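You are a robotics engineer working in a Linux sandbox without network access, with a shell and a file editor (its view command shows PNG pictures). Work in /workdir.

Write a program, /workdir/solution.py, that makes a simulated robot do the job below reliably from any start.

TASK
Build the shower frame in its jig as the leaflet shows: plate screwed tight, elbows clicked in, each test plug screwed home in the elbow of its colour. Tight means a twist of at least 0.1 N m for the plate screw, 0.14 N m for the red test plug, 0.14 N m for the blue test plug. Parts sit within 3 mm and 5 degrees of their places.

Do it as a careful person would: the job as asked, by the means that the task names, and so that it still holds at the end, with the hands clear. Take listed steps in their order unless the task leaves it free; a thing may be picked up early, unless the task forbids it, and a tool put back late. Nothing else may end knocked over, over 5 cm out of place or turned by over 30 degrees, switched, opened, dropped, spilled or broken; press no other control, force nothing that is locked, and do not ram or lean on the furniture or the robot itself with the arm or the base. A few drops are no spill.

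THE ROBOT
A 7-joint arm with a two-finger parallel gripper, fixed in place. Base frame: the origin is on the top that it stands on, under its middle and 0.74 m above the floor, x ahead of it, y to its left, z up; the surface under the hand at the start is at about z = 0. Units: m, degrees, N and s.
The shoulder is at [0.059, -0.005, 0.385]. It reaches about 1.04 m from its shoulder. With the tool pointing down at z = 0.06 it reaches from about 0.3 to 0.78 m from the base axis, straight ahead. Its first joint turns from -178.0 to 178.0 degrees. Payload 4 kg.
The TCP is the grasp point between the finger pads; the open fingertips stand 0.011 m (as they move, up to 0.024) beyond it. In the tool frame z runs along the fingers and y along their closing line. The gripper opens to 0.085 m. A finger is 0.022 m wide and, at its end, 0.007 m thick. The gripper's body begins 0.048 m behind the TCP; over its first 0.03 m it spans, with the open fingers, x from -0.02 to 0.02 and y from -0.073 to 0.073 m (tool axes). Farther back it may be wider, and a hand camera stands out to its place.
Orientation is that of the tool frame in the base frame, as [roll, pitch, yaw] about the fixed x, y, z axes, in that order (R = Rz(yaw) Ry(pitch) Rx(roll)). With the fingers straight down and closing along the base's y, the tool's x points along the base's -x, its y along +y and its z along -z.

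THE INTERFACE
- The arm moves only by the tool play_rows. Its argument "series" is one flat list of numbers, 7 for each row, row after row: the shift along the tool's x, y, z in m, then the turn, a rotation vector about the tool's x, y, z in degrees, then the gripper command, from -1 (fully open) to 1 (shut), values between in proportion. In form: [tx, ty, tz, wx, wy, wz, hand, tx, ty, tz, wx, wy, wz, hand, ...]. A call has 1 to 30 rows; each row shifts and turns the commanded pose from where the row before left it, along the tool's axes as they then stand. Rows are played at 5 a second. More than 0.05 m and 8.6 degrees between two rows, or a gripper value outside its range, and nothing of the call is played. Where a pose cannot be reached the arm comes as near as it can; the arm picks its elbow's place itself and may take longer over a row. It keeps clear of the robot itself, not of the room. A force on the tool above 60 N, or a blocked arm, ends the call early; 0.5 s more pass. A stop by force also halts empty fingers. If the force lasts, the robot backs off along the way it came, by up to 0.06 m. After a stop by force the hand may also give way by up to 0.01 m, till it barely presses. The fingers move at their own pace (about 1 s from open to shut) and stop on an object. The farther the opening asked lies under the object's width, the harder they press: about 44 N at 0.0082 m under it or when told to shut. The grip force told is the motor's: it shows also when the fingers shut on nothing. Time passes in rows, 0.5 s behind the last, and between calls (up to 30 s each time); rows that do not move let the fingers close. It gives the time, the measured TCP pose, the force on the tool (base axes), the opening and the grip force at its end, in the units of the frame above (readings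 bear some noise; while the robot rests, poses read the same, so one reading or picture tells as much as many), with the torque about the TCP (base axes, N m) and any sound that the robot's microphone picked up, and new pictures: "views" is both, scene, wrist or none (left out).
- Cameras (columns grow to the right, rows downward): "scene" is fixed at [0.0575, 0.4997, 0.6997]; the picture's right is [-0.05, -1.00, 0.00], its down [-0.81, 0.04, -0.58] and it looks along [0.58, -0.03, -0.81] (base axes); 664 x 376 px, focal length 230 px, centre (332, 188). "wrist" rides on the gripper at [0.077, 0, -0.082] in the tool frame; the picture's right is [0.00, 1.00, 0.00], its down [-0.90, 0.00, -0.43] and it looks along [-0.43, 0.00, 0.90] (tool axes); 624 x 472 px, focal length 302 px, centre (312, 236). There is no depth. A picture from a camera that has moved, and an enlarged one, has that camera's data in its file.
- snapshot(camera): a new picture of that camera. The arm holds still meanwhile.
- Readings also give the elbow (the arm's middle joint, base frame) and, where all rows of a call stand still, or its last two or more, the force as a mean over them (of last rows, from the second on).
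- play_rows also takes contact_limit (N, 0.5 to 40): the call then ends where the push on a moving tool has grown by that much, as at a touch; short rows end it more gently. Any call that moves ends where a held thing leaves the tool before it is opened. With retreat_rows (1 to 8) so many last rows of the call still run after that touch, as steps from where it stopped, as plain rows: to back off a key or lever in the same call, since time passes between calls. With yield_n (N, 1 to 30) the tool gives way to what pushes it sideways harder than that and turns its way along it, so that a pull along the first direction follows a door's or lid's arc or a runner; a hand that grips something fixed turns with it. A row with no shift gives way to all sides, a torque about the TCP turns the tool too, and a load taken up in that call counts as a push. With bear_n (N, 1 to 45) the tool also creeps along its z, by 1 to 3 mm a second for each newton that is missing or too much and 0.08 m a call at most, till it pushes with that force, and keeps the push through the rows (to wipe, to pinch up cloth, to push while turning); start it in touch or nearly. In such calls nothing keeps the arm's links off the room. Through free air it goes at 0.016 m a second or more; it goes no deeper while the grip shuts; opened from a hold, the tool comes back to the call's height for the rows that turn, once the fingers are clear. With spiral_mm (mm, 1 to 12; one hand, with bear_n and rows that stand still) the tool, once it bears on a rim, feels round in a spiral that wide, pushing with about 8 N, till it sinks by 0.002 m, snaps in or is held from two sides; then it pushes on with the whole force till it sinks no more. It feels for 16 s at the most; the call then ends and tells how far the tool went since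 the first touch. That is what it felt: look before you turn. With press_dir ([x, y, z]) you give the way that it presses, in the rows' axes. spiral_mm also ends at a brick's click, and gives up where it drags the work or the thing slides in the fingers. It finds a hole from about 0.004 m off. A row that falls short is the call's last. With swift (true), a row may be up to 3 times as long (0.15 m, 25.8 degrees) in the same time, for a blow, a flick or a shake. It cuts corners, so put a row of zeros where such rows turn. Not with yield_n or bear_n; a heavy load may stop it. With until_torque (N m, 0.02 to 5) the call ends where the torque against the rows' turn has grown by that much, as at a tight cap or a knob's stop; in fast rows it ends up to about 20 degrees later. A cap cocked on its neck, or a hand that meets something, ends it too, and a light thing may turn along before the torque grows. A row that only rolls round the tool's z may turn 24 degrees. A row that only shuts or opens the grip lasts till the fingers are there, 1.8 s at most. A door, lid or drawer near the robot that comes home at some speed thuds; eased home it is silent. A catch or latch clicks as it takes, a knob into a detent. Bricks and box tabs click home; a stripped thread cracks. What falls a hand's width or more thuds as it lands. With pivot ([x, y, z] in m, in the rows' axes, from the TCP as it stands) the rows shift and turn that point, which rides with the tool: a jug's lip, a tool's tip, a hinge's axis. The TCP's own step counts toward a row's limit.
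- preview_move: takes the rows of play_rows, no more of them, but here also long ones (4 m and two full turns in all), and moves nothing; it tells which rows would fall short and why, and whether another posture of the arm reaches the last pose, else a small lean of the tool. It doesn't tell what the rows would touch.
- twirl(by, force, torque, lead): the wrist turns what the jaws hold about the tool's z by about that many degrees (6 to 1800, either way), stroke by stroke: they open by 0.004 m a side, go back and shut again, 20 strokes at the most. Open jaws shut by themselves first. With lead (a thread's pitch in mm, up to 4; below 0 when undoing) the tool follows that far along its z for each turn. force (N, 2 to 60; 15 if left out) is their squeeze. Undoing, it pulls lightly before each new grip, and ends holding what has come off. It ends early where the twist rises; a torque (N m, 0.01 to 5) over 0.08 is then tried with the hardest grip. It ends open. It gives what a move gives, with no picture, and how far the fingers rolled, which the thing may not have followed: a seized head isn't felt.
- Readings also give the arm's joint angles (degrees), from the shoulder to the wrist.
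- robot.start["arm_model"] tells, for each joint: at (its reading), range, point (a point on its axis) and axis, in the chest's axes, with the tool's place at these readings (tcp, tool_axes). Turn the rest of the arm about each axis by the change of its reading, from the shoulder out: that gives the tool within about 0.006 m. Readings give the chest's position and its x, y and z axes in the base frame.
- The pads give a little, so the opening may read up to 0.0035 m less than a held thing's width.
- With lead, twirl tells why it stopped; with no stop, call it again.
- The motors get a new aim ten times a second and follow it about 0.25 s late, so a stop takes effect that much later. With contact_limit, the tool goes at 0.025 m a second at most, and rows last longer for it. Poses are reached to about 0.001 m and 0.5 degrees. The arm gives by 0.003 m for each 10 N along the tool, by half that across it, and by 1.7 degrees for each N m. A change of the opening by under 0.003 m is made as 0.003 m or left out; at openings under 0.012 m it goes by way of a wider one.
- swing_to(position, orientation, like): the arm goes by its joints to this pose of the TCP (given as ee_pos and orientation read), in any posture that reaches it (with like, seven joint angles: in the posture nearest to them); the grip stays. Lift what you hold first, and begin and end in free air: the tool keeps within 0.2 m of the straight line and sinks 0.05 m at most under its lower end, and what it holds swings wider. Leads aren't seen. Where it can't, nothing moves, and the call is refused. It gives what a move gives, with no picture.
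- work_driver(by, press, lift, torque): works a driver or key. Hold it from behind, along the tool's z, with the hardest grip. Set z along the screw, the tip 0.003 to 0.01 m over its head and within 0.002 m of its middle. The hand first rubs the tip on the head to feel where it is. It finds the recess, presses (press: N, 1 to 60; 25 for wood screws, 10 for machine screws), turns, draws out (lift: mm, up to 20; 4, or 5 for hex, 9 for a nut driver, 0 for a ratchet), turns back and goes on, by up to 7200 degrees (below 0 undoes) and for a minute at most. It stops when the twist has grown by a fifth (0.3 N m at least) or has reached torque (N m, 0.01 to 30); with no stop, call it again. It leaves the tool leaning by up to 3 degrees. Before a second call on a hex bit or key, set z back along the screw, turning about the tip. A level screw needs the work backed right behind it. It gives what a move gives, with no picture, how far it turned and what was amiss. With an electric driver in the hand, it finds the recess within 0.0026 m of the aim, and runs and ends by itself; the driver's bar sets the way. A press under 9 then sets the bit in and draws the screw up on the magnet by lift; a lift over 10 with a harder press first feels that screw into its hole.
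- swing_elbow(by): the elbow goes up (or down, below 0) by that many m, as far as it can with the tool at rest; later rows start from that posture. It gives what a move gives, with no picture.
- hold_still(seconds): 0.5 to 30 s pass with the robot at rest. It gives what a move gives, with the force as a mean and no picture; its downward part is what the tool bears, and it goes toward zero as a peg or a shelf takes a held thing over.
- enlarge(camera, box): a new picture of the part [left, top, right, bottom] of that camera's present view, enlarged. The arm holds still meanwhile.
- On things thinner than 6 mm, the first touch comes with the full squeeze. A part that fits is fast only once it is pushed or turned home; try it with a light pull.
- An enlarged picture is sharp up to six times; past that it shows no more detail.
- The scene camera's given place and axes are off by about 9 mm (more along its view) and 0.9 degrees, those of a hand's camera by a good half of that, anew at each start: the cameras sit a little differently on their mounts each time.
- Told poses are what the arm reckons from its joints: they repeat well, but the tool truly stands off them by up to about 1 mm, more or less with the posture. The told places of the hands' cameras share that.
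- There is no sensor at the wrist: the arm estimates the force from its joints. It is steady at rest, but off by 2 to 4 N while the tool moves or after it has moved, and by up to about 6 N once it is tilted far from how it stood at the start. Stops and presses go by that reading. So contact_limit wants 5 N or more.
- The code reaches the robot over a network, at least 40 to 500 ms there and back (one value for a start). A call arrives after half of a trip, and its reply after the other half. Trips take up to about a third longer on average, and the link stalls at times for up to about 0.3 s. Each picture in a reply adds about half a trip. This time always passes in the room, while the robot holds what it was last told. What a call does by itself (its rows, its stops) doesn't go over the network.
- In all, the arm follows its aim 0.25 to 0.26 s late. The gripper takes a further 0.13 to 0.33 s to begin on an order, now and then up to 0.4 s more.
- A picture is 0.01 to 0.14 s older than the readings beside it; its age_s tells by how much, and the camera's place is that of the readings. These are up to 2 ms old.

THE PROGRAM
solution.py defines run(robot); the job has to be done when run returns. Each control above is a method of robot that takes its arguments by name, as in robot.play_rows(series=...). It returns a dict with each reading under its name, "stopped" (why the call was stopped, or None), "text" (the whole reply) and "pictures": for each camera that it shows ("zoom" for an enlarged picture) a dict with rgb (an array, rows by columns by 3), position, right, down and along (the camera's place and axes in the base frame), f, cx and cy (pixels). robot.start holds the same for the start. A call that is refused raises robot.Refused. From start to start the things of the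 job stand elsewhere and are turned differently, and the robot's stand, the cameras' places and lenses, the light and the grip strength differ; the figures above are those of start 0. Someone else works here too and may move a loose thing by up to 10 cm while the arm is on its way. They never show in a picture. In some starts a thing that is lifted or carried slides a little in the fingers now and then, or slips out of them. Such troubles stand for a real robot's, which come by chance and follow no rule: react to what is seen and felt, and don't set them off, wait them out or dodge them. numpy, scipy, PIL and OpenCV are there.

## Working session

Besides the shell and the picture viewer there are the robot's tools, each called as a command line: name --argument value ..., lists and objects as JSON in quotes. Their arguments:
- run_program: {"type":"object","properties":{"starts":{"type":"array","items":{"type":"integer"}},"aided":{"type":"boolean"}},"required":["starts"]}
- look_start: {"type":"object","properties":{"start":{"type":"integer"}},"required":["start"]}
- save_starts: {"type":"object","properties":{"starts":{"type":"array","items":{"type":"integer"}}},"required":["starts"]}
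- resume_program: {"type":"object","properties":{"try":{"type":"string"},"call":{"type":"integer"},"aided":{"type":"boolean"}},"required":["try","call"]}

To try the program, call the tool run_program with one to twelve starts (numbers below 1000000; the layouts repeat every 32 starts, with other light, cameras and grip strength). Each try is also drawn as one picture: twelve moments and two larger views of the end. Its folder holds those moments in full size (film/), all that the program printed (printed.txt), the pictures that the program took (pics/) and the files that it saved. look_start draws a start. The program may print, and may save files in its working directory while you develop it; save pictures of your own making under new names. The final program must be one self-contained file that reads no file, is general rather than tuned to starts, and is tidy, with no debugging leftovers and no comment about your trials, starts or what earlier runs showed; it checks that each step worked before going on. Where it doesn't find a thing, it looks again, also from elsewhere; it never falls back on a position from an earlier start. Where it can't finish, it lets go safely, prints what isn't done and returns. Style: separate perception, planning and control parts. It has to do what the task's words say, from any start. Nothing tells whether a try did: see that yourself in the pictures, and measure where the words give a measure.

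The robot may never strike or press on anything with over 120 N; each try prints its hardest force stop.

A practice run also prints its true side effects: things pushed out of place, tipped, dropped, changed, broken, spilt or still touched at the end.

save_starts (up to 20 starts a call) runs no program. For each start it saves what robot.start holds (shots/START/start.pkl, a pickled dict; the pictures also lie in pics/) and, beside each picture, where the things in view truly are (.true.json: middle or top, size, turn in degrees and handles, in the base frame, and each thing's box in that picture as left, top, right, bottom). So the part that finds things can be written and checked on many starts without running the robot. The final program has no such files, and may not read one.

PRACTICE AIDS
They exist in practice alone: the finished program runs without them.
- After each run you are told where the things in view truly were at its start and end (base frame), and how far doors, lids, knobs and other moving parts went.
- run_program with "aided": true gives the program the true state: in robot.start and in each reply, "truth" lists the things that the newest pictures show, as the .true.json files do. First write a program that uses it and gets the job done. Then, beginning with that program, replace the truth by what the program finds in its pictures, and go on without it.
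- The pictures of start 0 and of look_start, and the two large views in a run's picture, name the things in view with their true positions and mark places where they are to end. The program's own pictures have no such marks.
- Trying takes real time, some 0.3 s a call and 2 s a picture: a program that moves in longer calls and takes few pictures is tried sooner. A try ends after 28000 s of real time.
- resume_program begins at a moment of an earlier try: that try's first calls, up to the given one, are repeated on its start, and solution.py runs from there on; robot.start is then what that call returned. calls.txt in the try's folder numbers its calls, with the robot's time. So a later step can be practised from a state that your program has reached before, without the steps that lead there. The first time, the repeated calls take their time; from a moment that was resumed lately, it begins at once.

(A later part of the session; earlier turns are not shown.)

```bash
cd /workdir && cat src/50_control.py src/60_skills.py
```

```text
# =============================================================================
# Control: the arm, the fingers and the hand's camera
# =============================================================================

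class Arm:
    """Turns poses into rows and keeps the newest readings."""

    def __init__(self, robot):
        self.robot = robot
        self.order, self.heard = -1.0, []
        self._note(robot.start)
        self.aim = self.pose

    def follow(self, poses, rest=0, wary=True, **options):
        """Plays a row for each pose and then still rows. Tells whether the arm got through."""
        poses = list(poses)
        poses += (poses[-1:] or [self.aim]) * rest
        for first in range(0, len(poses), 30):
            series, chain = [], [self.aim]
            for pose in poses[first:first + 30]:
                step = inv(self.aim) @ pose
                along, about = step[:3, 3].round(4), np.degrees(rotvec(step)).round(2)
                self.aim = self.aim @ twist([*along, *np.radians(about)])
                series += [*along, *about, self.order]
                chain.append(self.aim)
            self._note(self.robot.play_rows(series=[float(v) for v in series], **options))
            if wary and "leant on" in self.reply["text"]:
                self.aim = nearest_on(chain, self.pose)
                passed = np.argmin([np.dot(gap(pose, self.aim), (1, MM)) for pose in chain])
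                self.follow(paced([self.aim, *chain[passed::-1]], 0.03), wary=False)
                raise Trouble("the arm touched something and has backed off")
            distance, angle = gap(self.aim, self.pose)
            if self.stopped or distance > 8 * MM or angle > 3:
                self.aim = self.pose if "measured one" in (self.stopped or "") else nearest_on(chain, self.pose)
                return False
        return True

    def move(self, goal, step=0.04, rest=0, **options):
        """Goes to a pose in a straight line."""
        return self.follow(paced([self.aim, goal], step), rest, **options)

    def roll(self, degrees, rate=22.5, rest=0, **options):
        """Turns the hand about its fingers, clockwise as seen from behind, by rate degrees a row at most."""
        count = max(1, int(np.ceil(abs(degrees) / rate)))
        return self.follow([self.aim @ turn(EZ, degrees * (i + 1) / count) for i in range(count)], rest, **options)

    def bear(self, force):
        """Pushes along the fingers with a force for a moment."""
        self.call("play_rows", series=[0, 0, 0, 0, 0, 0, self.order] * 7, bear_n=force)

    def trust_readings(self):
        """At rest in free air, draws the reckoned aim towards the pose that is read."""
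        share = np.clip(gap(self.aim, self.pose)[0] / (1.5 * MM), 0.25, 0.9)
        position = blend(self.aim, self.pose, share)[:3, 3]
        self.aim = blend(self.aim, self.pose, 0.3)
        self.aim[:3, 3] = position

    def settle(self, goal):
        """Goes to a pose in free air, a second time if it lands beside it."""
        for _ in range(3):
            self.move(goal, 0.008, rest=1)
            self.trust_readings()
            if np.hypot(*(goal - self.pose)[:2, 3]) < 0.7 * MM:
                return

    def grip(self, opening):
        order = float(np.clip(1 - 2 * opening / FULL_OPENING, -1, 1))
        if order != self.order or abs(opening - self.opening) > 2 * MM:
            self.order = order
            self.follow([], rest=1)

    def call(self, control, **arguments):
        """Uses a control that moves the arm by itself."""
        self._note(getattr(self.robot, control)(**arguments))
        self.aim = self.pose

    def picture(self, box=None):
        reply = self.robot.snapshot(camera="wrist") if box is None else self.robot.enlarge(camera="wrist", box=box)
        self._listen(reply)
        return reply["pictures"]["wrist" if box is None else "zoom"]

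    def _listen(self, reply):
        self.heard += re.findall("[a-z]+", str(reply.get("heard", "")))

    def _note(self, reply):
        self.reply = reply
        self.pose = shift(*reply["ee_pos"])
        self.pose[:3, :3] = Rotation.from_euler("xyz", reply["orientation"], degrees=True).as_matrix()
        self.opening = reply["gripper_width"]
        self.force = np.array(reply.get("mean force", reply["force"]))
        self.stopped = reply.get("stopped")
        self._listen(reply)


def nearest_on(chain, pose):
    """Where on a chain of commanded poses the arm has stopped, or its own pose if that is far off."""
    options = [blend(a, b, share) for a, b in zip(chain, chain[1:]) for share in np.linspace(0, 1, 9)]
    best = min(options, key=lambda option: np.dot(gap(option, pose), (1, MM)))
    return best if np.dot(gap(best, pose), (1, MM)) < 5 * MM else pose


# =============================================================================
# Skills: looking, finding, picking up and putting down
# =============================================================================

class Looker:
    """Takes the hand about by free ways and keeps the scene up to date."""

    def __init__(self, robot):
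        self.arm, self.camera, self.scene = Arm(robot), Camera(), Scene()
        self.reach = Reach(robot.start)
        self.planner = Planner(self.reach, self.scene)
        self.first_picture = robot.start["pictures"]["wrist"]
        self.load, self.overview, self.specks = None, [], []

    def travel(self, goal):
        """Takes the hand to a pose by a free way."""
        arm, posture = self.arm, self.reach.posture(self.arm.pose)
        if posture and not self.load and posture[1][2] - arm.reply["elbow"][2] > 0.05:
            arm.call("swing_elbow", by=float(posture[1][2] - arm.reply["elbow"][2]))
        for _ in range(3):
            joints = arm.reply["joint angles"]
            legs = self.planner.route(arm.aim, goal, arm.opening, self.load, joints[4] + joints[6])
            if arm.follow([pose for leg in legs for pose in paced(leg, 0.03 if self.load else 0.042)], rest=2):
                self.check_load()
                return arm.trust_readings()
            self.check_load()
        raise Trouble(f"the arm didn't get through: {arm.stopped or 'it fell short'}")

    def visit(self, spots):
        """Takes the open hand to the first of some poses to which there is a free way."""
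        self.arm.grip(FULL_OPENING)
        for spot in itertools.islice(spots, 8):
            with contextlib.suppress(NoWay):
                return self.travel(spot)
        raise NoWay("found no place to look from")

    def check_load(self):
        if self.load and self.arm.opening < self.load.width - min(4 * MM, self.load.width / 2):
            thing, hold, _ = self.load
            thing.pose, self.load = self.arm.pose @ hold, None
            thing.pose[2, 3], thing.lost = self.scene.level, True
            raise Trouble(f"the {thing.name} has left the fingers")

    def look(self, point=None, radius=None):
        """A view from where the hand is, enlarged round a point if a radius is given."""
        state = self.arm.pose, self.arm.opening, self.camera, self.load
        box = radius and View(self.first_picture, *state).box_round(point + np.vstack([np.eye(3), -np.eye(3)]) * radius)
        return View(self.arm.picture(box), *state)

    def look_at(self, thing):
        """A view that is enlarged if the thing is small."""
        return self.look() if thing.size > 0.06 else self.look(thing.middle, thing.size / 2 + 8 * MM)

    def look_down_at(self, point, distance, radius=None):
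        """A view from about straight over a point."""
        self.visit(self.planner.viewpoints(point, distance, self.arm.aim, self.camera.mount))
        return self.look(point, radius)

    def sweep(self, azimuths, roll, leans):
        for azimuth, lean in zip(azimuths, itertools.cycle(leans)):
            self.travel(self.reach.from_polar([0.36, azimuth, 0.36, roll, lean, -10]))
            self.overview.append(self.look())

    def overlook(self):
        """Sweeps the camera over the whole bench, there and back."""
        scene, self.overview = self.scene, []
        self.arm.grip(FULL_OPENING)
        self.sweep((80, 50, 20, -10), 90, (18, 0))
        jig = scene.jig.pose
        if jig is None:
            matches = scene.chart(self.overview).match(scene.jig.pattern, scene.jig.yaws, scene.vacant, 1)
            jig = matches[0][1] if matches else np.eye(4)
        ahead = heading(jig[:3, 0])
        self.sweep(np.arange(-40, ahead - 71, -30), 90, (0,))
        self.sweep(np.linspace(ahead - 75, min(ahead + 78, 85), 6), -90, (-18, -18, 0, -18, -8, -8))
        return self.overview

    def survey(self):
        """Calibrates the camera and finds the jig and the kit."""
        arm, scene = self.arm, self.scene
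        arm.move(shift(z=max(0, 0.36 - arm.pose[2, 3])) @ arm.pose)
        self.overlook()
        scene.level = self.camera.calibrate(self.overview)
        chart = scene.chart(self.overview)
        if not scene.search(chart, scene.jig):
            raise Trouble("can't find the jig")
        for thing in scene.things:
            if thing.pattern and thing.pose is None:
                scene.search(chart, thing)
        self.specks = scene.specks(chart)
        if all(stud.pose is not None for stud in scene.studs):
            scene.studs.sort(key=lambda stud: stud.pose[:3, 3] @ scene.jig.pose[:3, 1])

    def views_round(self, point, distance, count=3, apart=15):
        """Views of a spot from a few sides, which lie so many degrees apart."""
        views, mount = [], self.camera.mount
        self.arm.grip(FULL_OPENING)
        for spot in self.planner.viewpoints(point, distance, self.arm.aim, mount):
            eye = (spot @ mount)[:3, 3]
            if all(angle_between(eye - point, view.pose[:3, 3] - point) > apart for view in views):
                with contextlib.suppress(NoWay):
                    self.travel(spot)
                    views.append(self.look())
            if len(views) == count:
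                break
        if not views:
            raise NoWay("found no place to look from")
        return views

    def hunt(self, thing):
        """Finds a thing that isn't where it was, or whose place isn't known."""
        last, near = thing.pose, None if thing.pose is None else thing.middle
        thing.pose = None
        try:
            found = self.hunt_screw(thing, near) if thing in self.scene.screws else self.hunt_part(thing, near)
        finally:
            thing.lost = thing.pose is None
            thing.pose = last if thing.lost else thing.pose
        if not found:
            raise Trouble(f"can't find the {thing.name}")

    def hunt_part(self, thing, near):
        """Looks round a point and then all over the bench: for the thing on its foot, and else on any side."""
        scene = self.scene
        for centre, span in [(near, 0.25)] * (near is not None) + [(scene.jig.pose[:3, 3], 0.7)]:
            views = self.views_round(centre, 0.36, 4) if centre is near else self.overlook()
            if scene.search(scene.chart(views, centre[:2], (span + 0.1, span + 0.1)), thing, 0.68 * (thing.colours is not None)):
                return True
            if thing.colours is not None:
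                spot = scene.guess(views, thing, centre[:2], span)
                views = self.views_round(spot, 0.19 + 0.45 * thing.size, 5, 28)
                if scene.search_anyhow(views, thing, spot[:2], 0.06 + 0.6 * thing.size):
                    return True
        return False

    def hunt_screw(self, screw, near):
        """Takes a close look at one speck after another."""
        scene = self.scene

        def specks():
            if near is not None:
                yield from scene.specks(scene.chart(self.views_round(near, 0.27), near[:2], (0.2, 0.2)))[:4]
            while self.specks:
                yield self.specks.pop(0)
            yield from scene.specks(scene.chart(self.overlook()))

        for point in specks():
            with contextlib.suppress(NoWay):
                if scene.vacant(point[None, :2])[0] and scene.search_screw(screw, point, [self.look_down_at(point, 0.17, 0.025)]):
                    return True
        return False

    def refit(self, thing, views, reach, height=1.0, frame=None, tilt=0.0):
        """Corrects a thing's pose, which may be off by reach and height millimetres. Tells whether it showed."""
        others = self.scene.bodies(thing, self.load and self.load.thing)
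        slack = (reach * MM, reach * MM, height * MM, tilt, tilt, min(15, np.degrees(2 * reach * MM / thing.size)))
        found = fit(thing.shape, thing.pose, views, slack, others, shift(*thing.middle) if frame is None else frame)
        if found.support > thing.sure and found.count > 30:
            thing.pose = found.pose
            return True
        return False

    def sight(self, thing, tool):
        """Views a thing from near, if it can be done with the hand turned like the given tool pose."""
        distance, mount = 0.15 + 0.5 * thing.size, self.camera.mount
        spots = [shift(*(thing.middle - apply(tool, mount[:3, 3] + scale * distance * turn(EY, -22)[:3, 2]))) @ tool
                 for scale in (1, 1.15, 0.9, 1.4)]
        self.visit(spot for spot in itertools.chain(spots, self.planner.viewpoints(thing.middle, distance, tool, mount))
                   if self.planner.effort(spot) < 2.5 and self.planner.clearance(spot, FULL_OPENING) > 0.015)
        return self.look_at(thing)


class Handler(Looker):
    """Picks things up and sets them down."""

    def fetch(self, thing, grasps, seats, **how):
        """Takes a thing up for one of the seats, by way of free bench if it lies badly. Returns that seat's number."""
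        planner, screw = self.planner, thing in self.scene.screws
        for moved in range(4):
            if thing.pose is None or thing.lost:
                self.hunt(thing)
            if planner.choose(thing, grasps, seats, 3 if screw and not moved else np.inf):
                break
            if screw:
                spots = planner.clear_spots(thing, lying_screw(0, 0, 0, 0), grasps[:1], seats[0][:3, 3])
                self.set_down(spots[self.pick(thing, lying_screw_grasps(), spots, **how)])
            else:
                grasp, spots = planner.way_to_clear(thing, tumbled_grasps(thing.name))
                self.set_down(spots[self.pick(thing, [grasp], spots)])
        return self.pick(thing, grasps, seats, **how)

    def approach(self, thing, grasps, seats):
        """Brings the open fingers over a thing, looking as they go. Returns the grasp, the seat and the way left."""
        def plan():
            choice = self.planner.choose(thing, grasps, seats)
            if choice is None:
                raise Trouble(f"found no way to take the {thing.name}")
            return choice

        for _ in range(3):
            if thing.pose is None or thing.lost:
                self.hunt(thing)
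            thing.lost = not self.refit(thing, [self.sight(thing, thing.pose @ plan()[0].tool)], 8, 1.5)
            if thing.lost:
                continue
            grasp, seat, opening = plan()
            tool, body = thing.pose @ grasp.tool, apply(thing.pose, thing.shape.probes)
            near = body[np.linalg.norm(body - tool[:3, 3], axis=1) < 0.12]
            rise = (near[:, 2].max() + 0.012 - apply(tool, hand_shape(round(opening, 3)).probes)[:, 2].min()) * way_out(tool)
            self.arm.grip(opening)
            self.planner.failed.append(tool)
            self.travel(shift(*rise) @ tool)
            thing.lost = not self.refit(thing, [self.look_at(thing)], 3)
            if not thing.lost:
                return grasp, seat, rise
        raise Trouble(f"the {thing.name} isn't where it was seen")

    def pick(self, thing, grasps, seats, feel=False, height=0.012):
        """Takes a thing up so that it can go on one of the seats. Returns that seat's number.

        With feel, the fingertips go down till they touch what the thing lies on.
        """
        arm = self.arm
        grasp, seat, rise = self.approach(thing, grasps, seats)
        tool = thing.pose @ grasp.tool
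        arm.settle(shift(*rise) @ tool)
        if arm.move(shift(z=4 * MM * feel) @ tool, 0.005, contact_limit=9) and feel:
            arm.move(shift(z=-3 * MM) @ tool, 0.0015, contact_limit=6)
            thing.pose[2, 3] += np.clip((arm.pose - tool)[2, 3], -1.5 * MM, 1.5 * MM)
        if (arm.pose - tool)[2, 3] > 3 * MM:
            raise Trouble(f"the fingers met something on their way down to the {thing.name}")
        self.lift(thing, grasp, height)
        self.planner.failed.pop()
        return [other is seat for other in seats].index(True)

    def lift(self, thing, grasp, height):
        """Shuts the fingers on a thing, raises it a little and sees how it sits."""
        arm = self.arm
        arm.grip(0)
        if arm.opening < 3 * MM if grasp.rough else abs(arm.opening + 1.2 * MM - grasp.width) > 3 * MM:
            raise Trouble(f"the fingers closed to {arm.opening / MM:.0f} mm on the {thing.name}")
        self.load = Load(thing, inv(arm.pose) @ thing.pose, 6 * MM if grasp.rough else arm.opening)
        arm.move(shift(z=height) @ arm.aim, 0.008, rest=1)
        if not grasp.rough:
            self.weigh_up(self.look_at_load())

    def look_at_load(self):
        self.check_load()
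        self.load.thing.pose = self.arm.pose @ self.load.hold
        return self.look_at(self.load.thing)

    def weigh_up(self, view):
        """Sees how the load sits in the fingers, where it may have slid."""
        thing, hold, width = self.load
        pads = view.tool @ shift(z=fingertip(view.opening) - min(0.01, width / 3))
        found = fit(thing.shape, view.tool @ hold, [view], (1 * MM, 1.5 * MM, 1 * MM, 1.5, 1.5, 1.5), frame=pads)
        slide = 2.5 * MM if thing.size < 0.03 else 12 * MM
        slid = fit(thing.shape, found.pose, [view], (slide, 1 * MM, slide, 1, 10, 1), frame=pads)
        found = slid if slid.support > found.support + (0.15 if thing.size < 0.03 else 0.03) else found
        if found.support < thing.sure:
            raise Trouble(f"can't make out the {thing.name} in the fingers")
        self.load = Load(thing, inv(view.tool) @ found.pose, width)

    def straighten(self, tip):
        """Takes a round load to hang along the fingers, its tip where it was seen, if it nearly does."""
        hold = self.load.hold
        if angle_between(hold[:3, 2], -EZ) < 4:
            straight = tool_down((0, 0, 0), heading(hold[:3, 0]))
            self.load = self.load._replace(hold=shift(*(apply(hold, tip) - apply(straight, tip))) @ straight)

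    def line_up(self, seat, height, guides, peeks=()):
        """Brings the load to a height over seat(), which follows the guides as they are seen again."""
        views = []
        for peek in peeks:
            spots = [shift(*np.multiply(peek, scale)) @ shift(z=height) @ seat() @ inv(self.load.hold)
                     for scale in (1, 0.7, 0.4)]
            for spot in [spot for spot in spots if self.planner.is_free([spot, spot], 0.015, self.arm.opening, self.load)][:1]:
                self.travel(spot)
                views.append(self.look())
        self.travel(shift(z=height) @ seat() @ inv(self.load.hold))
        views.append(self.look_at_load())
        self.weigh_up(views[-1])
        for guide in guides:
            self.refit(guide, views, 2, frame=seat() if len(guides) == 1 else None)

    def lower(self, seat, entry, offsets, force=10, above=1.5 * MM, beyond=2.5 * MM):
        """Sets the load on its seat, slowly from the entry height on. Returns the seat as it was felt.

        Where the load is pushed aside on its way it follows that push; where it meets a rim it tries beside it.
        """
        arm, offsets, followed = self.arm, list(offsets), 0
        place = seat @ shift(*(np.array(offsets.pop(0)) * MM))
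        while True:
            tool = place @ inv(self.load.hold)
            arm.settle(shift(z=entry) @ tool)
            arm.move(shift(z=-beyond) @ tool, 0.002, contact_limit=force)
            self.check_load()
            left = arm.pose @ self.load.hold - place
            if left[2, 3] < above:
                return place
            if np.hypot(*left[:2, 3]) > 0.9 * MM and followed < 3:
                place, followed = shift(*(1.3 * left[:2, 3])) @ place, followed + 1
            elif offsets:
                place = seat @ shift(*(np.array(offsets.pop(0)) * MM))
            else:
                raise Trouble(f"the {self.load.thing.name} stays {left[2, 3] / MM:.0f} mm over its seat")

    def let_go(self, spare=4 * MM, rise=0.05):
        """Opens the fingers and rises clear of the load."""
        arm, (thing, hold, _) = self.arm, self.load
        thing.pose, self.load = arm.pose @ hold, None
        arm.grip(min(FULL_OPENING, max(arm.opening + 2 * spare + 2 * MM, 13 * MM)))
        arm.move(shift(*rise * way_out(arm.aim)) @ arm.aim, 0.02, rest=1)

    def put_aside(self):
        """Sets the load down on free bench."""
        thing, hold, width = self.load
        thing.pose = self.arm.pose @ hold
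        resting = self.planner.righting(thing, inv(hold), width)[1]
        spots = self.planner.clear_spots(thing, resting, [Grasp(inv(hold), width, (), 0)], thing.middle)
        if not spots:
            raise Trouble(f"found no free place for the {thing.name}")
        self.set_down(spots[0])

    def set_down(self, spot):
        thing = self.load.thing
        self.travel(shift(z=0.02) @ spot @ inv(self.load.hold))
        self.arm.move(shift(z=-4 * MM) @ spot @ inv(self.load.hold), 0.003, contact_limit=7)
        self.check_load()
        self.let_go()
        thing.lost = thing not in self.scene.screws

    def press_down(self, tool, opening, forces, done):
        """Presses with the fingertips at a pose, harder and harder till done() tells that it is enough."""
        arm = self.arm
        arm.grip(opening)
        self.travel(shift(z=0.012) @ tool)
        if not arm.move(shift(z=-5 * MM) @ tool, 0.002, contact_limit=6):
            for force in forces:
                if not done():
                    arm.bear(force)
            if not done():
                arm.move(shift(z=-2.5 * MM) @ arm.aim, 0.001, rest=2)
            arm.bear(2)
        arm.move(shift(z=0.04) @ arm.aim, 0.01)
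        return done()
```

```bash
cd /workdir && cat src/70_job.py dev/hook.py dev/S.py dev/L dev/build.py dev/ed.py
```

```text
# =============================================================================
# The job, in the leaflet's order
# =============================================================================

SCREW_TWIST, PLUG_TWIST = 0.1, 0.3


def either_way(pose):
    return [pose, pose @ turn(EZ, 180)]


def round_about(*radii):
    """Offsets at which to try for a hole: the middle, and then rings round it."""
    return [(0, 0)] + [(radius * np.cos(angle), radius * np.sin(angle)) for ring, radius in enumerate(radii)
                       for angle in np.linspace(0, 2 * np.pi, 5 + 3 * ring)[:-1] + ring]


class Builder(Handler):
    """The steps of the job. Each starts with an empty hand and may be begun anew after a Trouble."""

    def install(self, thing, grasps, seats, guides, height, entry, tries, peeks=(), snug=None, above=1.5 * MM):
        """Takes a part to one of its seats() and sees that it sits there."""
        number = self.fetch(thing, grasps, seats())
        self.line_up(lambda: seats()[number], height, guides, peeks)
        place = self.lower(seats()[number], entry, tries, above=above)
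        if snug is not None:
            self.arm.move(shift(*snug) @ place @ inv(self.load.hold), 0.002)
        self.let_go()
        thing.pose = place
        if not self.sits(thing):
            raise Trouble(f"the {thing.name} doesn't sit in its place")

    def sits(self, thing):
        """Whether a part is seen level and at its height, close to where it should be."""
        place = thing.pose
        thing.lost = not self.refit(thing, self.views_round(thing.middle, 0.15 + 0.5 * thing.size, 2, 25), 4, 3, tilt=1.5)
        off = apply(thing.pose, thing.shape.probes) - apply(place, thing.shape.probes)
        thing.lost |= np.abs(off[:, 2]).max() > 3.5 * MM or np.linalg.norm(off.mean(0)) > 4 * MM
        if not thing.lost:
            thing.pose = flat(*thing.pose[:2, 3], place[2, 3], heading(thing.pose[:3, 0]))
        return not thing.lost

    def fit_stud(self, stud, side):
        jig = self.scene.jig
        self.install(stud, stud_grasps(), lambda: either_way(jig.pose @ shift(0, side * 135 * MM, 15 * MM)),
                     [jig], 0.04, 0.022, round_about(1.5), [jig.pose[:3, 1] * -side * 0.065 + (0, 0, 0.015)],
                     snug=jig.pose[:3, :3] @ (1.6, 1.6, 0) * MM, above=3 * MM)

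    def fit_noggin(self, noggin, side):
        scene = self.scene

        def seats():
            ends = []
            for stud in scene.studs:
                far = np.sign(stud.pose[:3, 0] @ scene.jig.pose[:3, 0])
                ends.append(apply(stud.pose, (far * side * 60 * MM, 0, 31 * MM)))
            return either_way(flat(*np.mean(ends, axis=0), heading(ends[1] - ends[0])))

        tries = [(x, 0) for x in (0, 0.6, -0.6, 1.2, -1.2, 1.8, -1.8)]
        peeks = [scene.jig.pose[:3, 1] * s * 0.09 + (0, 0, 0.03) for s in SIDES]
        self.install(noggin, noggin_grasps(), seats, scene.studs, 0.045, 0.035, tries, peeks, above=7 * MM)

    def plate_seat(self):
        scene = self.scene
        return min(either_way(scene.drilled_noggin.pose @ shift(z=32 * MM)),
                   key=lambda pose: pose[:3, 0] @ scene.jig.pose[:3, 1])

    def fit_plate(self):
        scene = self.scene
        self.install(scene.plate, plate_grasps(), lambda: [self.plate_seat()], [scene.drilled_noggin], 0.02, 0.005,
                     [(0, 0)], [scene.jig.pose[:3, 0] * -0.06 + (0, 0, 0.03)])

    def square_plate(self):
        """Sees that the loose plate lies square over its holes; if it doesn't, shuts the fingers on it once."""
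        scene, arm, seat = self.scene, self.arm, self.plate_seat()
        scene.plate.pose[2, 3] = seat[2, 3]
        for _ in range(3):
            if not (self.refit(scene.plate, [self.look_down_at(scene.plate.middle, 0.22)], 4, 0)
                    or self.refit(scene.plate, self.views_round(scene.plate.middle, 0.25), 9, 0)):
                raise Trouble("the mixer plate doesn't show on its noggin")
            distance, angle = gap(scene.plate.pose, seat)
            if distance < 1.3 * MM and angle < 0.9:
                return
            square = min((seat @ grasp.tool for grasp in pinches([(0, 0, 3, 0, 0)], 52)), key=self.reach.strain)
            tool = shift(*seat[:3, 0] * (inv(seat) @ scene.plate.pose)[0, 3]) @ square
            arm.grip(66 * MM)
            self.travel(shift(z=0.03) @ tool)
            arm.settle(shift(z=0.02) @ tool)
            if arm.move(tool, 0.004, contact_limit=8):
                arm.grip(0)
                arm.move(square, 0.001, rest=1)
                arm.grip(66 * MM)
            arm.move(shift(z=0.04) @ arm.aim, 0.015)
        if distance > 2.5 * MM or angle > 2:
            raise Trouble("the mixer plate lies askew")

    def stand_screw(self, screw):
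        """Takes a lying screw slantwise and lets it down into a hole of the stand."""
        stand = self.scene.stand

        def seats():
            return [stand.pose @ flat(x * MM, 0, 28 * MM, yaw) for x in (-22, 22) for yaw in range(0, 360, 15)]

        if stand.pose is None or not self.refit(stand, [self.look_down_at(stand.middle, 0.18)], 4):
            self.hunt(stand)
        number = self.fetch(screw, slanted_screw_grasps(), seats(), feel=True)
        self.line_up(lambda: seats()[number], 8 * MM, [stand])
        seat = seats()[number]
        tips = apply(seat @ inv(self.load.hold), hand_shape(0.011).probes)[:, 2].min() - stand.pose[2, 3] - 15 * MM
        self.lower(shift(z=-tips) @ seat, 6 * MM + tips, round_about(1.6, 3), 6, 2.5 * MM)
        self.let_go(3 * MM)
        screw.pose = flat(*seat[:2, 3], stand.pose[2, 3] + 23 * MM, 0)

    def insert_screw(self, screw, side):
        """Takes a screw by way of the stand and lets it down through the plate into its insert."""
        if screw.pose is None or screw.lost:
            self.hunt(screw)
        if angle_between(screw.pose[:3, 2], EZ) > 30:
            self.stand_screw(screw)
        self.square_plate()
        mouth = self.plate_seat() @ shift(side * 25 * MM)
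        found = fit(bore_shape(), mouth, [self.look_down_at(mouth[:3, 3], 0.15, 0.01)], (2 * MM, 2 * MM, 0, 0, 0, 0))
        if found.support < 0.4:
            raise Trouble("the insert doesn't show through the plate's hole")
        seat = found.pose @ shift(z=9 * MM)
        screw.pose = flat(*screw.pose[:3, 3], heading(mouth[:3, 0]))
        self.pick(screw, upright_screw_grasps([90]), [seat], height=0.014)
        self.line_up(lambda: seat, 0.016, [])
        self.straighten((0, 0, -0.016))
        self.lower(seat, 0.014, round_about(1.4, 2.6), 6, 2.5 * MM)
        self.let_go(2 * MM, 0.016)
        screw.pose = seat
        if not self.refit(screw, [self.look_at(screw)], 1.5, 3):
            screw.lost = True
            raise Trouble(f"the {screw.name} doesn't stand in its insert")

    def hover_over(self, thing, opening, height, roll):
        """Brings the fingers over the axis of a screw or plug, turned back by roll for a stroke."""
        self.arm.grip(opening)
        self.travel(tool_down(thing.pose[:3, 3] + height * EZ, heading(thing.pose[:3, 3] - self.reach.shoulder) + roll))

    def tighten_screw(self, screw):
        """Turns a screw by its head till the pads slide round it. The fingertips must not rub on the plate."""
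        arm, opening = self.arm, 15 * MM
        self.hover_over(screw, opening, 0.04, 110)
        if not self.refit(screw, [self.look_at(screw)], 2, 3):
            raise Trouble(f"the {screw.name} doesn't show in its insert")
        yaw, plate = heading(arm.aim[:3, 0]), self.plate_seat()[2, 3] + 3 * MM
        arm.settle(tool_down((*screw.pose[:2, 3], screw.pose[2, 3] + 6 * MM + fingertip(opening)), yaw))
        arm.move(tool_down((*screw.pose[:2, 3], plate - 4 * MM + fingertip(opening)), yaw), 0.0015, contact_limit=6)
        touch = arm.pose[2, 3]
        if abs(touch - fingertip(opening) - plate) > 2 * MM:
            raise Trouble(f"the fingers don't get down round the {screw.name}")
        plate, before, stuck = touch - fingertip(opening), None, 0

        def stroke(degrees, rate, clear, **options):
            arm.move(tool_down((*screw.pose[:2, 3], touch + clear), yaw), 0.002, rest=1)
            arm.trust_readings()
            arm.grip(0)
            through = arm.roll(degrees, rate, **options)
            held = arm.opening > 9 * MM
            if not held:
                arm.move(shift(z=4 * MM) @ arm.aim, 0.002)
            arm.grip(opening)
            arm.roll(-((yaw - heading(arm.aim[:3, 0]) + 30) % 360 - 30), rest=1)
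            return held, through

        for _ in range(24):
            left = screw.pose[2, 3] - plate
            degrees = 225 if left > 1.3 * MM else 135
            clear = max(left - 2.5 * MM, 0.45 * MM + min(degrees / 300 * MM, max(left, 0) + 0.3 * MM))
            held, _ = stroke(degrees, 22.5 if left > 1.3 * MM else 15, 0.2 * MM if stuck else clear)
            view = self.look_at(screw)
            if not self.refit(screw, [view], 0.4, 2):
                raise Trouble(f"the {screw.name} doesn't show in its insert")
            still = before is not None and looks_the_same(before, view, apply(screw.pose, (0, 0, 4 * MM)), 2.8 * MM)
            before, stuck = view, stuck + held if still else 0
            if stuck == 2:
                break
        if stuck < 2 or screw.pose[2, 3] - plate > 1.5 * MM:
            raise Trouble(f"the {screw.name} doesn't go home")
        felt = 0
        for _ in range(8):
            stroke(24, 3, 0)
            felt += stroke(20, 4, 0.2 * MM, until_torque=SCREW_TWIST) == (True, False)
            if felt == 2:
                return arm.move(shift(z=0.04) @ arm.aim, 0.01)
        raise Trouble(f"the {screw.name} is home, but its twist wasn't felt")

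    def elbow_seat(self, colour):
        scene = self.scene
        ring = apply(scene.plate.pose, ((75 if colour == "blue" else -75) * MM, 0, 3 * MM))
        clip = min(apply(scene.clip_noggin.pose, [(s * 75 * MM, 0, 0) for s in SIDES]),
                   key=lambda point: np.linalg.norm(point - ring))
        return flat(*ring, heading(clip - ring))

    def lay_elbow(self, colour):
        """Lays an elbow with its foot in the ring of its colour and its pipe in the clip."""
        scene = self.scene
        views = self.views_round(apply(self.elbow_seat(colour), (0.05, 0, 0)), 0.24, 2)
        for guide in (scene.plate, scene.clip_noggin):
            if not self.refit(guide, views, 4, 0):
                raise Trouble(f"the {guide.name} doesn't show in its place")
        self.install(scene.elbows[colour], elbow_grasps(), lambda: [shift(z=MM) @ self.elbow_seat(colour)], [],
                     0.03, 0.014, round_about(1.2))

    def click_in(self, colour, top):
        """Presses on an elbow's socket, or on the plug whose top is that high over its foot, till it snaps."""
        arm, elbow = self.arm, self.scene.elbows[colour]
        opening = 19 * MM if top < 45 * MM else 0
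        tool = tool_down(elbow.pose[:3, 3] + (top + fingertip(opening)) * EZ, heading(elbow.pose[:3, 3] - self.reach.shoulder))
        arm.heard = []
        return self.press_down(tool, opening, (25, 35, 45), lambda: "snap" in arm.heard)

    def fit_elbow(self, colour):
        self.lay_elbow(colour)
        if not self.click_in(colour, 40 * MM):
            raise Trouble(f"the {colour} elbow didn't click")

    def set_plug(self, colour):
        """Stands a plug in the thread of its elbow."""
        scene, plug, elbow = self.scene, self.scene.plugs[colour], self.scene.elbows[colour]
        if not self.refit(elbow, [self.look_down_at(elbow.pose[:3, 3] + 0.03 * EZ, 0.19)], 3, 0):
            raise Trouble(f"the {elbow.name} doesn't show in its place")
        seats = [flat(*elbow.pose[:2, 3], elbow.pose[2, 3] + 33 * MM, yaw) for yaw in range(0, 360, 30)]
        seat = seats[self.fetch(plug, plug_grasps(), seats)]
        self.line_up(lambda: seat, 0.02, [])
        self.lower(shift(z=2.5 * MM) @ seat, 9 * MM, round_about(1.2, 2.4), 6, 2.5 * MM, 0)
        self.let_go()
        plug.pose = seat
        plug.lost = not self.refit(plug, [self.look_at(plug)], 1.5, 3)
        if plug.lost:
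            raise Trouble(f"the {plug.name} doesn't stand in its elbow")

    def tighten_plug(self, colour):
        """Turns a plug with the fingers loose round its wing, like a spanner, till it stops twice running."""
        arm, plug, elbow = self.arm, self.scene.plugs[colour], self.scene.elbows[colour]
        out, stops, opening = heading(plug.pose[:3, 3] - self.reach.shoulder), 0, 13.5 * MM
        for _ in range(14):
            self.secure(colour)
            self.hover_over(plug, opening, 0.07, 50 + wrap(heading(plug.pose[:3, 0]) - out - 50, 180))
            if not self.refit(plug, [self.look_at(plug)], 1.5, 1.5):
                raise Trouble(f"the {plug.name} doesn't show in its elbow")
            left = plug.pose[2, 3] - elbow.pose[2, 3] - 27.5 * MM
            if stops >= 2 and left < 1.5 * MM:
                return
            yaw = heading(arm.aim[:3, 0]) + wrap(heading(plug.pose[:3, 0]) - heading(arm.aim[:3, 0]), 180)
            tool = tool_down(plug.pose[:3, 3] + (20 * MM + fingertip(opening)) * EZ, yaw)
            arm.settle(shift(z=0.02) @ tool)
            if not arm.move(tool, 0.005, contact_limit=6):
                raise Trouble(f"the fingers don't get down round the {plug.name}")
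            through = arm.roll(30 if stops else min(190, wrap(yaw - out) + 130),
                               3 if stops else 6.5 if left < 1.8 * MM else 15, until_torque=PLUG_TWIST)
            turned = max(0, (yaw - heading(arm.pose[:3, 0]) + 20) % 360 - 30)
            arm.roll(-10)
            arm.grip(2 * opening)
            arm.move(shift(z=0.025) @ arm.aim, 0.01)
            plug.pose = plug.pose @ turn(EZ, -turned) @ shift(z=-turned / 360 * 1.8 * MM)
            stops = 0 if through else stops + 1
        raise Trouble(f"the {plug.name} doesn't go home")

    def secure(self, colour):
        """Clicks an elbow in again, with its plug, if it was heard to pop out."""
        plug, elbow = self.scene.plugs[colour], self.scene.elbows[colour]
        if not plug.riding and [sound for sound in self.arm.heard if sound in ("pop", "snap")][-1:] != ["pop"]:
            return
        if not plug.riding:
            plug.riding, plug.pose = True, inv(elbow.pose) @ plug.pose
        top = plug.pose[2, 3] + 37 * MM
        if not (self.sits(elbow) and self.click_in(colour, top)):
            self.lay_elbow(colour)
            if not self.click_in(colour, top):
                raise Trouble(f"the {colour} elbow didn't click")
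        plug.riding, plug.pose = False, elbow.pose @ plug.pose

    def inspect(self):
        """Measures the finished frame against the jig."""
        scene = self.scene
        places = [(scene.studs[0], 0, -135, 15, 0), (scene.studs[1], 0, 135, 15, 0),
                  (scene.drilled_noggin, 60, 0, 46, 90), (scene.clip_noggin, -60, 0, 46, 90), (scene.plate, 60, 0, 78, 90),
                  (scene.elbows["red"], 60, 75, 81, 0), (scene.elbows["blue"], 60, -75, 81, 0)]
        self.arm.grip(FULL_OPENING)
        views = self.views_round(apply(scene.jig.pose, (0, 0, 0.06)), 0.33)
        self.refit(scene.jig, views, 1.5, 0)
        for thing, x, y, z, yaw in places:
            seen = self.refit(thing, views, 4, 0)
            distance, angle = min((gap(thing.pose, place) for place in either_way(scene.jig.pose @ flat(x * MM, y * MM, z * MM, yaw))),
                                  key=lambda both: both[1])
            if not seen or distance > 3 * MM or angle > 5:
                print(f"the {thing.name} isn't seen in its place" + f": {distance / MM:.1f} mm, {angle:.1f} degrees off" * seen)

    def steps(self):
        scene, partial = self.scene, functools.partial
        return [("survey of the bench", self.survey),
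                *[(f"{name} stud in the jig", lambda i=i: self.fit_stud(scene.studs[i], SIDES[i]))
                  for i, name in enumerate(("right", "left"))],
                ("drilled noggin on the studs", partial(self.fit_noggin, scene.drilled_noggin, 1)),
                ("clip noggin on the studs", partial(self.fit_noggin, scene.clip_noggin, -1)),
                ("mixer plate on the drilled noggin", self.fit_plate),
                *[(f"{screw.name} in its insert", partial(self.insert_screw, screw, side))
                  for screw, side in zip(scene.screws, SIDES)],
                ("mixer plate square", self.square_plate),
                *[(f"{screw.name} tight", partial(self.tighten_screw, screw)) for screw in scene.screws],
                *[(f"{colour} elbow clicked in", partial(self.fit_elbow, colour)) for colour in COLOURS],
                *[step for colour in COLOURS for step in (
                    (f"{colour} test plug in its elbow", partial(self.set_plug, colour)),
                    (f"{colour} test plug tight", partial(self.tighten_plug, colour)))],
                ("inspection of the frame", self.inspect)]

    def free_hand(self):
        """Puts down what the fingers hold, or else lets go and rises a little."""
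        arm = self.arm
        if self.load:
            self.put_aside()
        elif arm.pose[2, 3] < 0.17:
            arm.grip(min(FULL_OPENING, max(arm.opening + 5 * MM, 15 * MM)))
            arm.move(shift(*0.04 * way_out(arm.aim)) @ arm.aim, 0.01)

    def withdraw(self):
        self.free_hand()
        self.arm.grip(FULL_OPENING)
        self.travel(self.reach.from_polar([0.36, self.reach.to_polar(self.arm.aim)[1], 0.33, 0, 0, 0]))

    def attempt(self, name, step):
        """Tries a step a few times. Tells whether it worked."""
        for tries in range(7):
            try:
                if tries:
                    self.free_hand()
                step()
                return True
            except (Trouble, self.arm.robot.Refused) as trouble:
                print(f"{name}: {trouble}")
        return False


def run(robot):
    builder = Builder(robot)
    steps = builder.steps()
    while steps and builder.attempt(*steps[0]):
        steps.pop(0)
    builder.attempt("hand clear", builder.withdraw)
    print("not done: " + "; ".join(name for name, _ in steps) if steps else "the shower frame is built")
# ---- development harness (never part of the final program)
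import pickle, sys, traceback, os, time, base64, zlib
np.set_printoptions(suppress=True, linewidth=200, precision=2)
RESUME = None
STOP = None
def log(*a):
    with open('log.txt', 'a') as f: f.write(' '.join(map(str, a)) + '\n')
def show(p):
    return f"({p[0,3]*1e3:.1f} {p[1,3]*1e3:.1f} {p[2,3]*1e3:.1f} y{heading(p[:3,0]):.2f} t{angle_between(p[:3,2],EZ):.1f})"
class Spy:
    def __init__(s, robot): s._r = robot; s.start = robot.start; s.Refused = robot.Refused; s.n = 0; s.truth = []
    def __getattr__(s, name):
        def f(**k):
            s.n += 1
            r = getattr(s._r, name)(**k)
            if r.get('truth'): s.truth = r['truth']
            if 'ee_pos' in r:
                o = {a: b for a, b in k.items() if a != 'series'}
                extra = [l for l in r['text'].splitlines() if l.split(':')[0] not in KNOWN]
                log(f"  #{s.n} {name} {len(k.get('series', []))//7} {o or ''} t{r['time_s']} {np.round(np.array(r['ee_pos'])*1e3,1).tolist()} {r['orientation']} F{r['force']} T{r['torque']} w{r['gripper_width']*1e3:.1f} g{r['gripper_force']:.0f} q{np.round(r['joint angles']).astype(int).tolist()} ez{r['elbow'][2]:.2f}", *extra)
            elif 'heard' in r or 'heard' in r.get('text', ''): log(f'  #{s.n} {name} heard', r.get('heard'))
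            return r
        return f
KNOWN = {'stops so far','time_s','ee_pos','orientation','force','mean force','torque','gripper_width','gripper_force','joint angles','elbow','chest position','chest axes',"joints allow a turn about the tool's z of"}
_fit = fit; FITS = [0]; B = [None]
def fit(shape, pose, views, slack, others=(), frame=None, free=False, effort=9000):
    r = _fit(shape, pose, views, slack, others, frame, free, effort)
    who = sys._getframe(1).f_code.co_name
    if not free and who not in ('<genexpr>', '<listcomp>', 'settled', 'search'):
        name = ([t.name for t in B[0].scene.things if t.shape is shape] + ['?'])[0]
        d = inv(pose) @ r.pose; FITS[0] += 1
        if len(views) < 5 and r.support > 0.15 or who in ('refit', 'weigh_up'):
            log(f" fit{FITS[0]} {who} {name} s{r.support:.2f} n{r.count} {show(r.pose)} d{d[:3,3]*1e3}{np.degrees(rotvec(d))}")
            pickle.dump((name, pose, r.pose, [(v.picture, v.tool, v.opening, v.load and (v.load.thing.name, v.load.hold)) for v in views], B[0].camera.mount, slack, frame,
                         {t.name: t.pose for t in B[0].scene.things}), open(f'fit{FITS[0]:03d}.pkl', 'wb'))
    return r
_print = print
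def print(*a): log('!!!', *a); _print(*a)
_same = looks_the_same
def looks_the_same(*a):
    r = _same(*a); log('  same', r); return r
_hunt = Looker.hunt; HUNTS = [0]
def truth_of(spy, thing):
    return [f"{t['name']} {t['centre']} {t['yaw']} t{t['tilt']};" for t in spy.truth if t['name'].split()[-1] in thing.name or 'tail' in t['name'] and 'elbow' in thing.name]
def hunt(s, thing):
    log(' hunt', thing.name, thing.pose is not None and show(thing.pose))
    try: _hunt(s, thing)
    finally: log('  truth', *truth_of(s.arm.robot, thing))
    log(' found', show(thing.pose), 'middle', thing.middle * 1e3)
Looker.hunt = hunt
def dump_views(kind, scene, thing, views, *args):
    HUNTS[0] += 1; log(f'  {kind} hunt{HUNTS[0]:02d}', *args)
    pickle.dump((kind, thing.name, args, [(v.picture, v.tool, v.opening) for v in views], views[0].camera.mount, {t.name: t.pose for t in scene.things},
                 scene.level, scene.bench_colour, thing.colours, B[0].arm.robot.truth), open(f'hunt{HUNTS[0]:02d}.pkl', 'wb'))
def spy_on(kind):
    old = getattr(Scene, kind)
    def new(s, views, thing, *args):
        dump_views(kind, s, thing, views, *args); t = time.process_time(); r = old(s, views, thing, *args); log('   ->', r, f'cpu {time.process_time() - t:.0f}'); return r
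    setattr(Scene, kind, new)
spy_on('guess'); spy_on('search_anyhow')
def save_state(b, spy, i):
    st = dict(n=spy.n, i=i, mount=b.camera.mount, aim=b.arm.aim, order=b.arm.order, reach=b.reach.__dict__,
              things=[(t.name, t.pose, (t.riding, t.lost, t.colours)) for t in b.scene.things], studs=[t.name for t in b.scene.studs],
              scene={k: getattr(b.scene, k) for k in ('level', 'bench_colour')}, lens=b.first_picture, specks=b.specks,
              load=b.load and (b.load.thing.name, b.load.hold, b.load.width),
              overview=[(v.picture, v.tool, v.opening) for v in b.overview])
    pickle.dump(st, open(f'state{i:02d}.pkl', 'wb'))
def run(robot):
    spy = Spy(robot); first = 0
    if RESUME:
        st = pickle.load(open(RESUME, 'rb'))
        Reach.__init__ = lambda s, start: s.__dict__.update(st['reach'])
        spy.start = dict(robot.start, pictures={'wrist': st['lens']})
    b = B[0] = Builder(spy)
    if RESUME:
        spy.n, first = st['n'], st['i']; b.camera.mount, b.arm.aim, b.arm.order = st['mount'], st['aim'], st['order']
        by = {t.name: t for t in b.scene.things}
        for n, p, ip in st['things']:
            by[n].pose = p
            if ip: by[n].riding, by[n].lost, by[n].colours = ip
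        b.scene.studs = [by[n] for n in st['studs']]; b.scene.__dict__.update(st['scene'])
        b.overview = [View(p, T, w, b.camera) for p, T, w in st['overview']]
        b.specks = st.get('specks', [])
        if st['load']: b.load = Load(by[st['load'][0]], *st['load'][1:])
    try:
        for i, (name, step) in enumerate(b.steps()):
            if i < first: continue
            if i: save_state(b, spy, i)
            if i == STOP: break
            log(f'=== {i} {name} (call {spy.n}, cpu {time.process_time():.0f})'); ok = b.attempt(name, step)
            log(f'  truth', *[f"{t['name']} {t['centre']} {t['yaw']} t{t['tilt']};" for t in spy.truth])
            if not ok: raise Trouble('GAVE UP ' + name)
            if i == 0:
                pickle.dump([(v.picture, v.tool, v.opening) for v in b.overview], open('survey.pkl', 'wb'))
                log('level', b.scene.level, *[f'\n   {t.name} {show(t.pose) if t.pose is not None else None}' for t in b.scene.things])
        else: save_state(b, spy, i + 1); b.withdraw(); _print('BUILT')
    except Exception:
        save_state(b, spy, 99); log(traceback.format_exc()); print(traceback.format_exc().splitlines()[-1])
import glob,pickle,time,sys,json
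exec(''.join(open(f).read() for f in sorted(glob.glob('/workdir/src/*.py'))))
from mont import mont
np.set_printoptions(suppress=True,linewidth=170,precision=2)
def survey_of(path,cache={}):
    import os
    cam=Camera(); V=[View(p,T,w,cam) for p,T,w in pickle.load(open(path+'/survey.pkl','rb'))]
    if os.path.exists(path+'/cal.pkl'): cam.mount,z=pickle.load(open(path+'/cal.pkl','rb'))
    else: z=cam.calibrate(V); pickle.dump((cam.mount,z),open(path+'/cal.pkl','wb'))
    return V,z
def overlay(v,items,others=(),free=False):
    im=np.ascontiguousarray(v.rgb.copy())
    for sh,pose in items:
        eye=apply(inv(pose),v.pose[:3,3]); P,T=sh.outline_from(eye); P=apply(pose,P[~sh.hides(eye,P)])
        uv=v.project(P)[0]; ok=v.shows(P,others) if not free else np.all((uv>3)&(uv<v.size-4),1)
        for p in uv[ok]: im[int(round(p[1])),int(round(p[0]))]=(0,255,0); im[int(round(p[1])),int(round(p[0]))+1]=(0,255,0)
    return im
def truth(n):
    T=[]
    for c in ('scene','wrist'):
        for t in json.load(open(f'/workdir/shots/{n%32}/pics/000_{c}.true.json'))['things']:
            if not any(t['name']==u['name'] and t['centre']==u['centre'] for u in T): T.append(t)
    return T
def load_fit(run,k):
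    name,p0,p1,vs,mount,slack,frame,poses=pickle.load(open(glob.glob(f'/workdir/runs/{run}*/fit{k:03d}.pkl')[0],'rb'))
    cam=Camera(); cam.mount=mount; sc=Scene(); by={t.name:t for t in sc.things}
    for n,p in poses.items(): by[n].pose=p
    V=[View(p,T,w,cam,l and Load(by[l[0]],l[1],w)) for p,T,w,l in vs]
    return by.get(name),p0,p1,V,sc
def grid(ims,cols,w=400,path='/tmp/a.png'):
    from PIL import Image
    ims=[cv2.resize(im,(w,int(w*0.756)),interpolation=cv2.INTER_AREA) for im in ims]
    while len(ims)%cols: ims.append(ims[0]*0)
    Image.fromarray(np.vstack([np.hstack(ims[i:i+cols]) for i in range(0,len(ims),cols)])).save(path)
def load_state(run,i):
    st=pickle.load(open(glob.glob(f'/workdir/runs/{run}*/state{i:02d}.pkl')[0],'rb'))
    sc=Scene(); by={t.name:t for t in sc.things}
    for n,p,ip in st['things']: by[n].pose=p
    sc.__dict__.update(st['scene']); r=Reach.__new__(Reach); r.__dict__.update(st['reach'])
    return st,sc,Planner(r,sc)
#!/bin/bash
# L run from to : compact log
python3 - "$@" <<'P'
import sys,re,glob
t=open(glob.glob(f'/workdir/runs/{sys.argv[1]}*/log.txt')[0]).read().split('\n'); a,b=sys.argv[2],sys.argv[3] if len(sys.argv)>3 else 'zzz'
on=False
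for l in t:
    if l.startswith('=== '+a+' ') or l.startswith('  #'+a[1:]+' ') and a[0]=='c': on=True
    elif l.startswith('=== '+b+' ') or l.startswith('  #'+b[1:]+' ') and b[0]=='c': break
    if on:
        l=re.sub('the force on the tool changed.*got','contact',l); l=l.replace('play_rows','p').replace("'contact_limit': ",'cl').replace(', ',',')
        if len(sys.argv)<=4: l=re.sub(r' q\[.*?\] ez\S+','',l); l=re.sub(r' T\[.*?\]','',l)
        print(l[:420])
P
"""python dev/build.py [extra.py ...] [NAME=value ...]: src/*.py (+ extras) -> solution.py"""
import glob,sys,pickle
text=''.join(open(f).read() for f in sorted(glob.glob('/workdir/src/*.py')))
for f in sys.argv[1:]:
    if f.startswith('@'):
        run,i=f[1:].split(':'); d=glob.glob(f'/workdir/runs/{run}*')[0]; p=f'{d}/state{int(i):02d}.pkl'
        text+=f'\nRESUME={p!r}\n'; print('try',d.split('/')[-1],'call',pickle.load(open(p,'rb'))['n'])
    elif '=' in f: text+='\n'+f+'\n'
    else: text+='\n\n'+open(f).read()
open('/workdir/solution.py','w').write(text)
compile(text,'solution.py','exec')
class F:
    def __init__(s,p): s.p='/workdir/'+p; s.t=open(s.p).read()
    def rep(s,a,b):
        assert s.t.count(a)==1,(s.t.count(a),a); s.t=s.t.replace(a,b); return s
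    def sub(s,a,b,new):
        i=s.t.index(a); j=s.t.index(b,i) if b else len(s.t); s.t=s.t[:i]+new+s.t[j:]; return s
    def __enter__(s): return s
    def __exit__(s,*a):
        if a[0] is None: open(s.p,'w').write(s.t)
```

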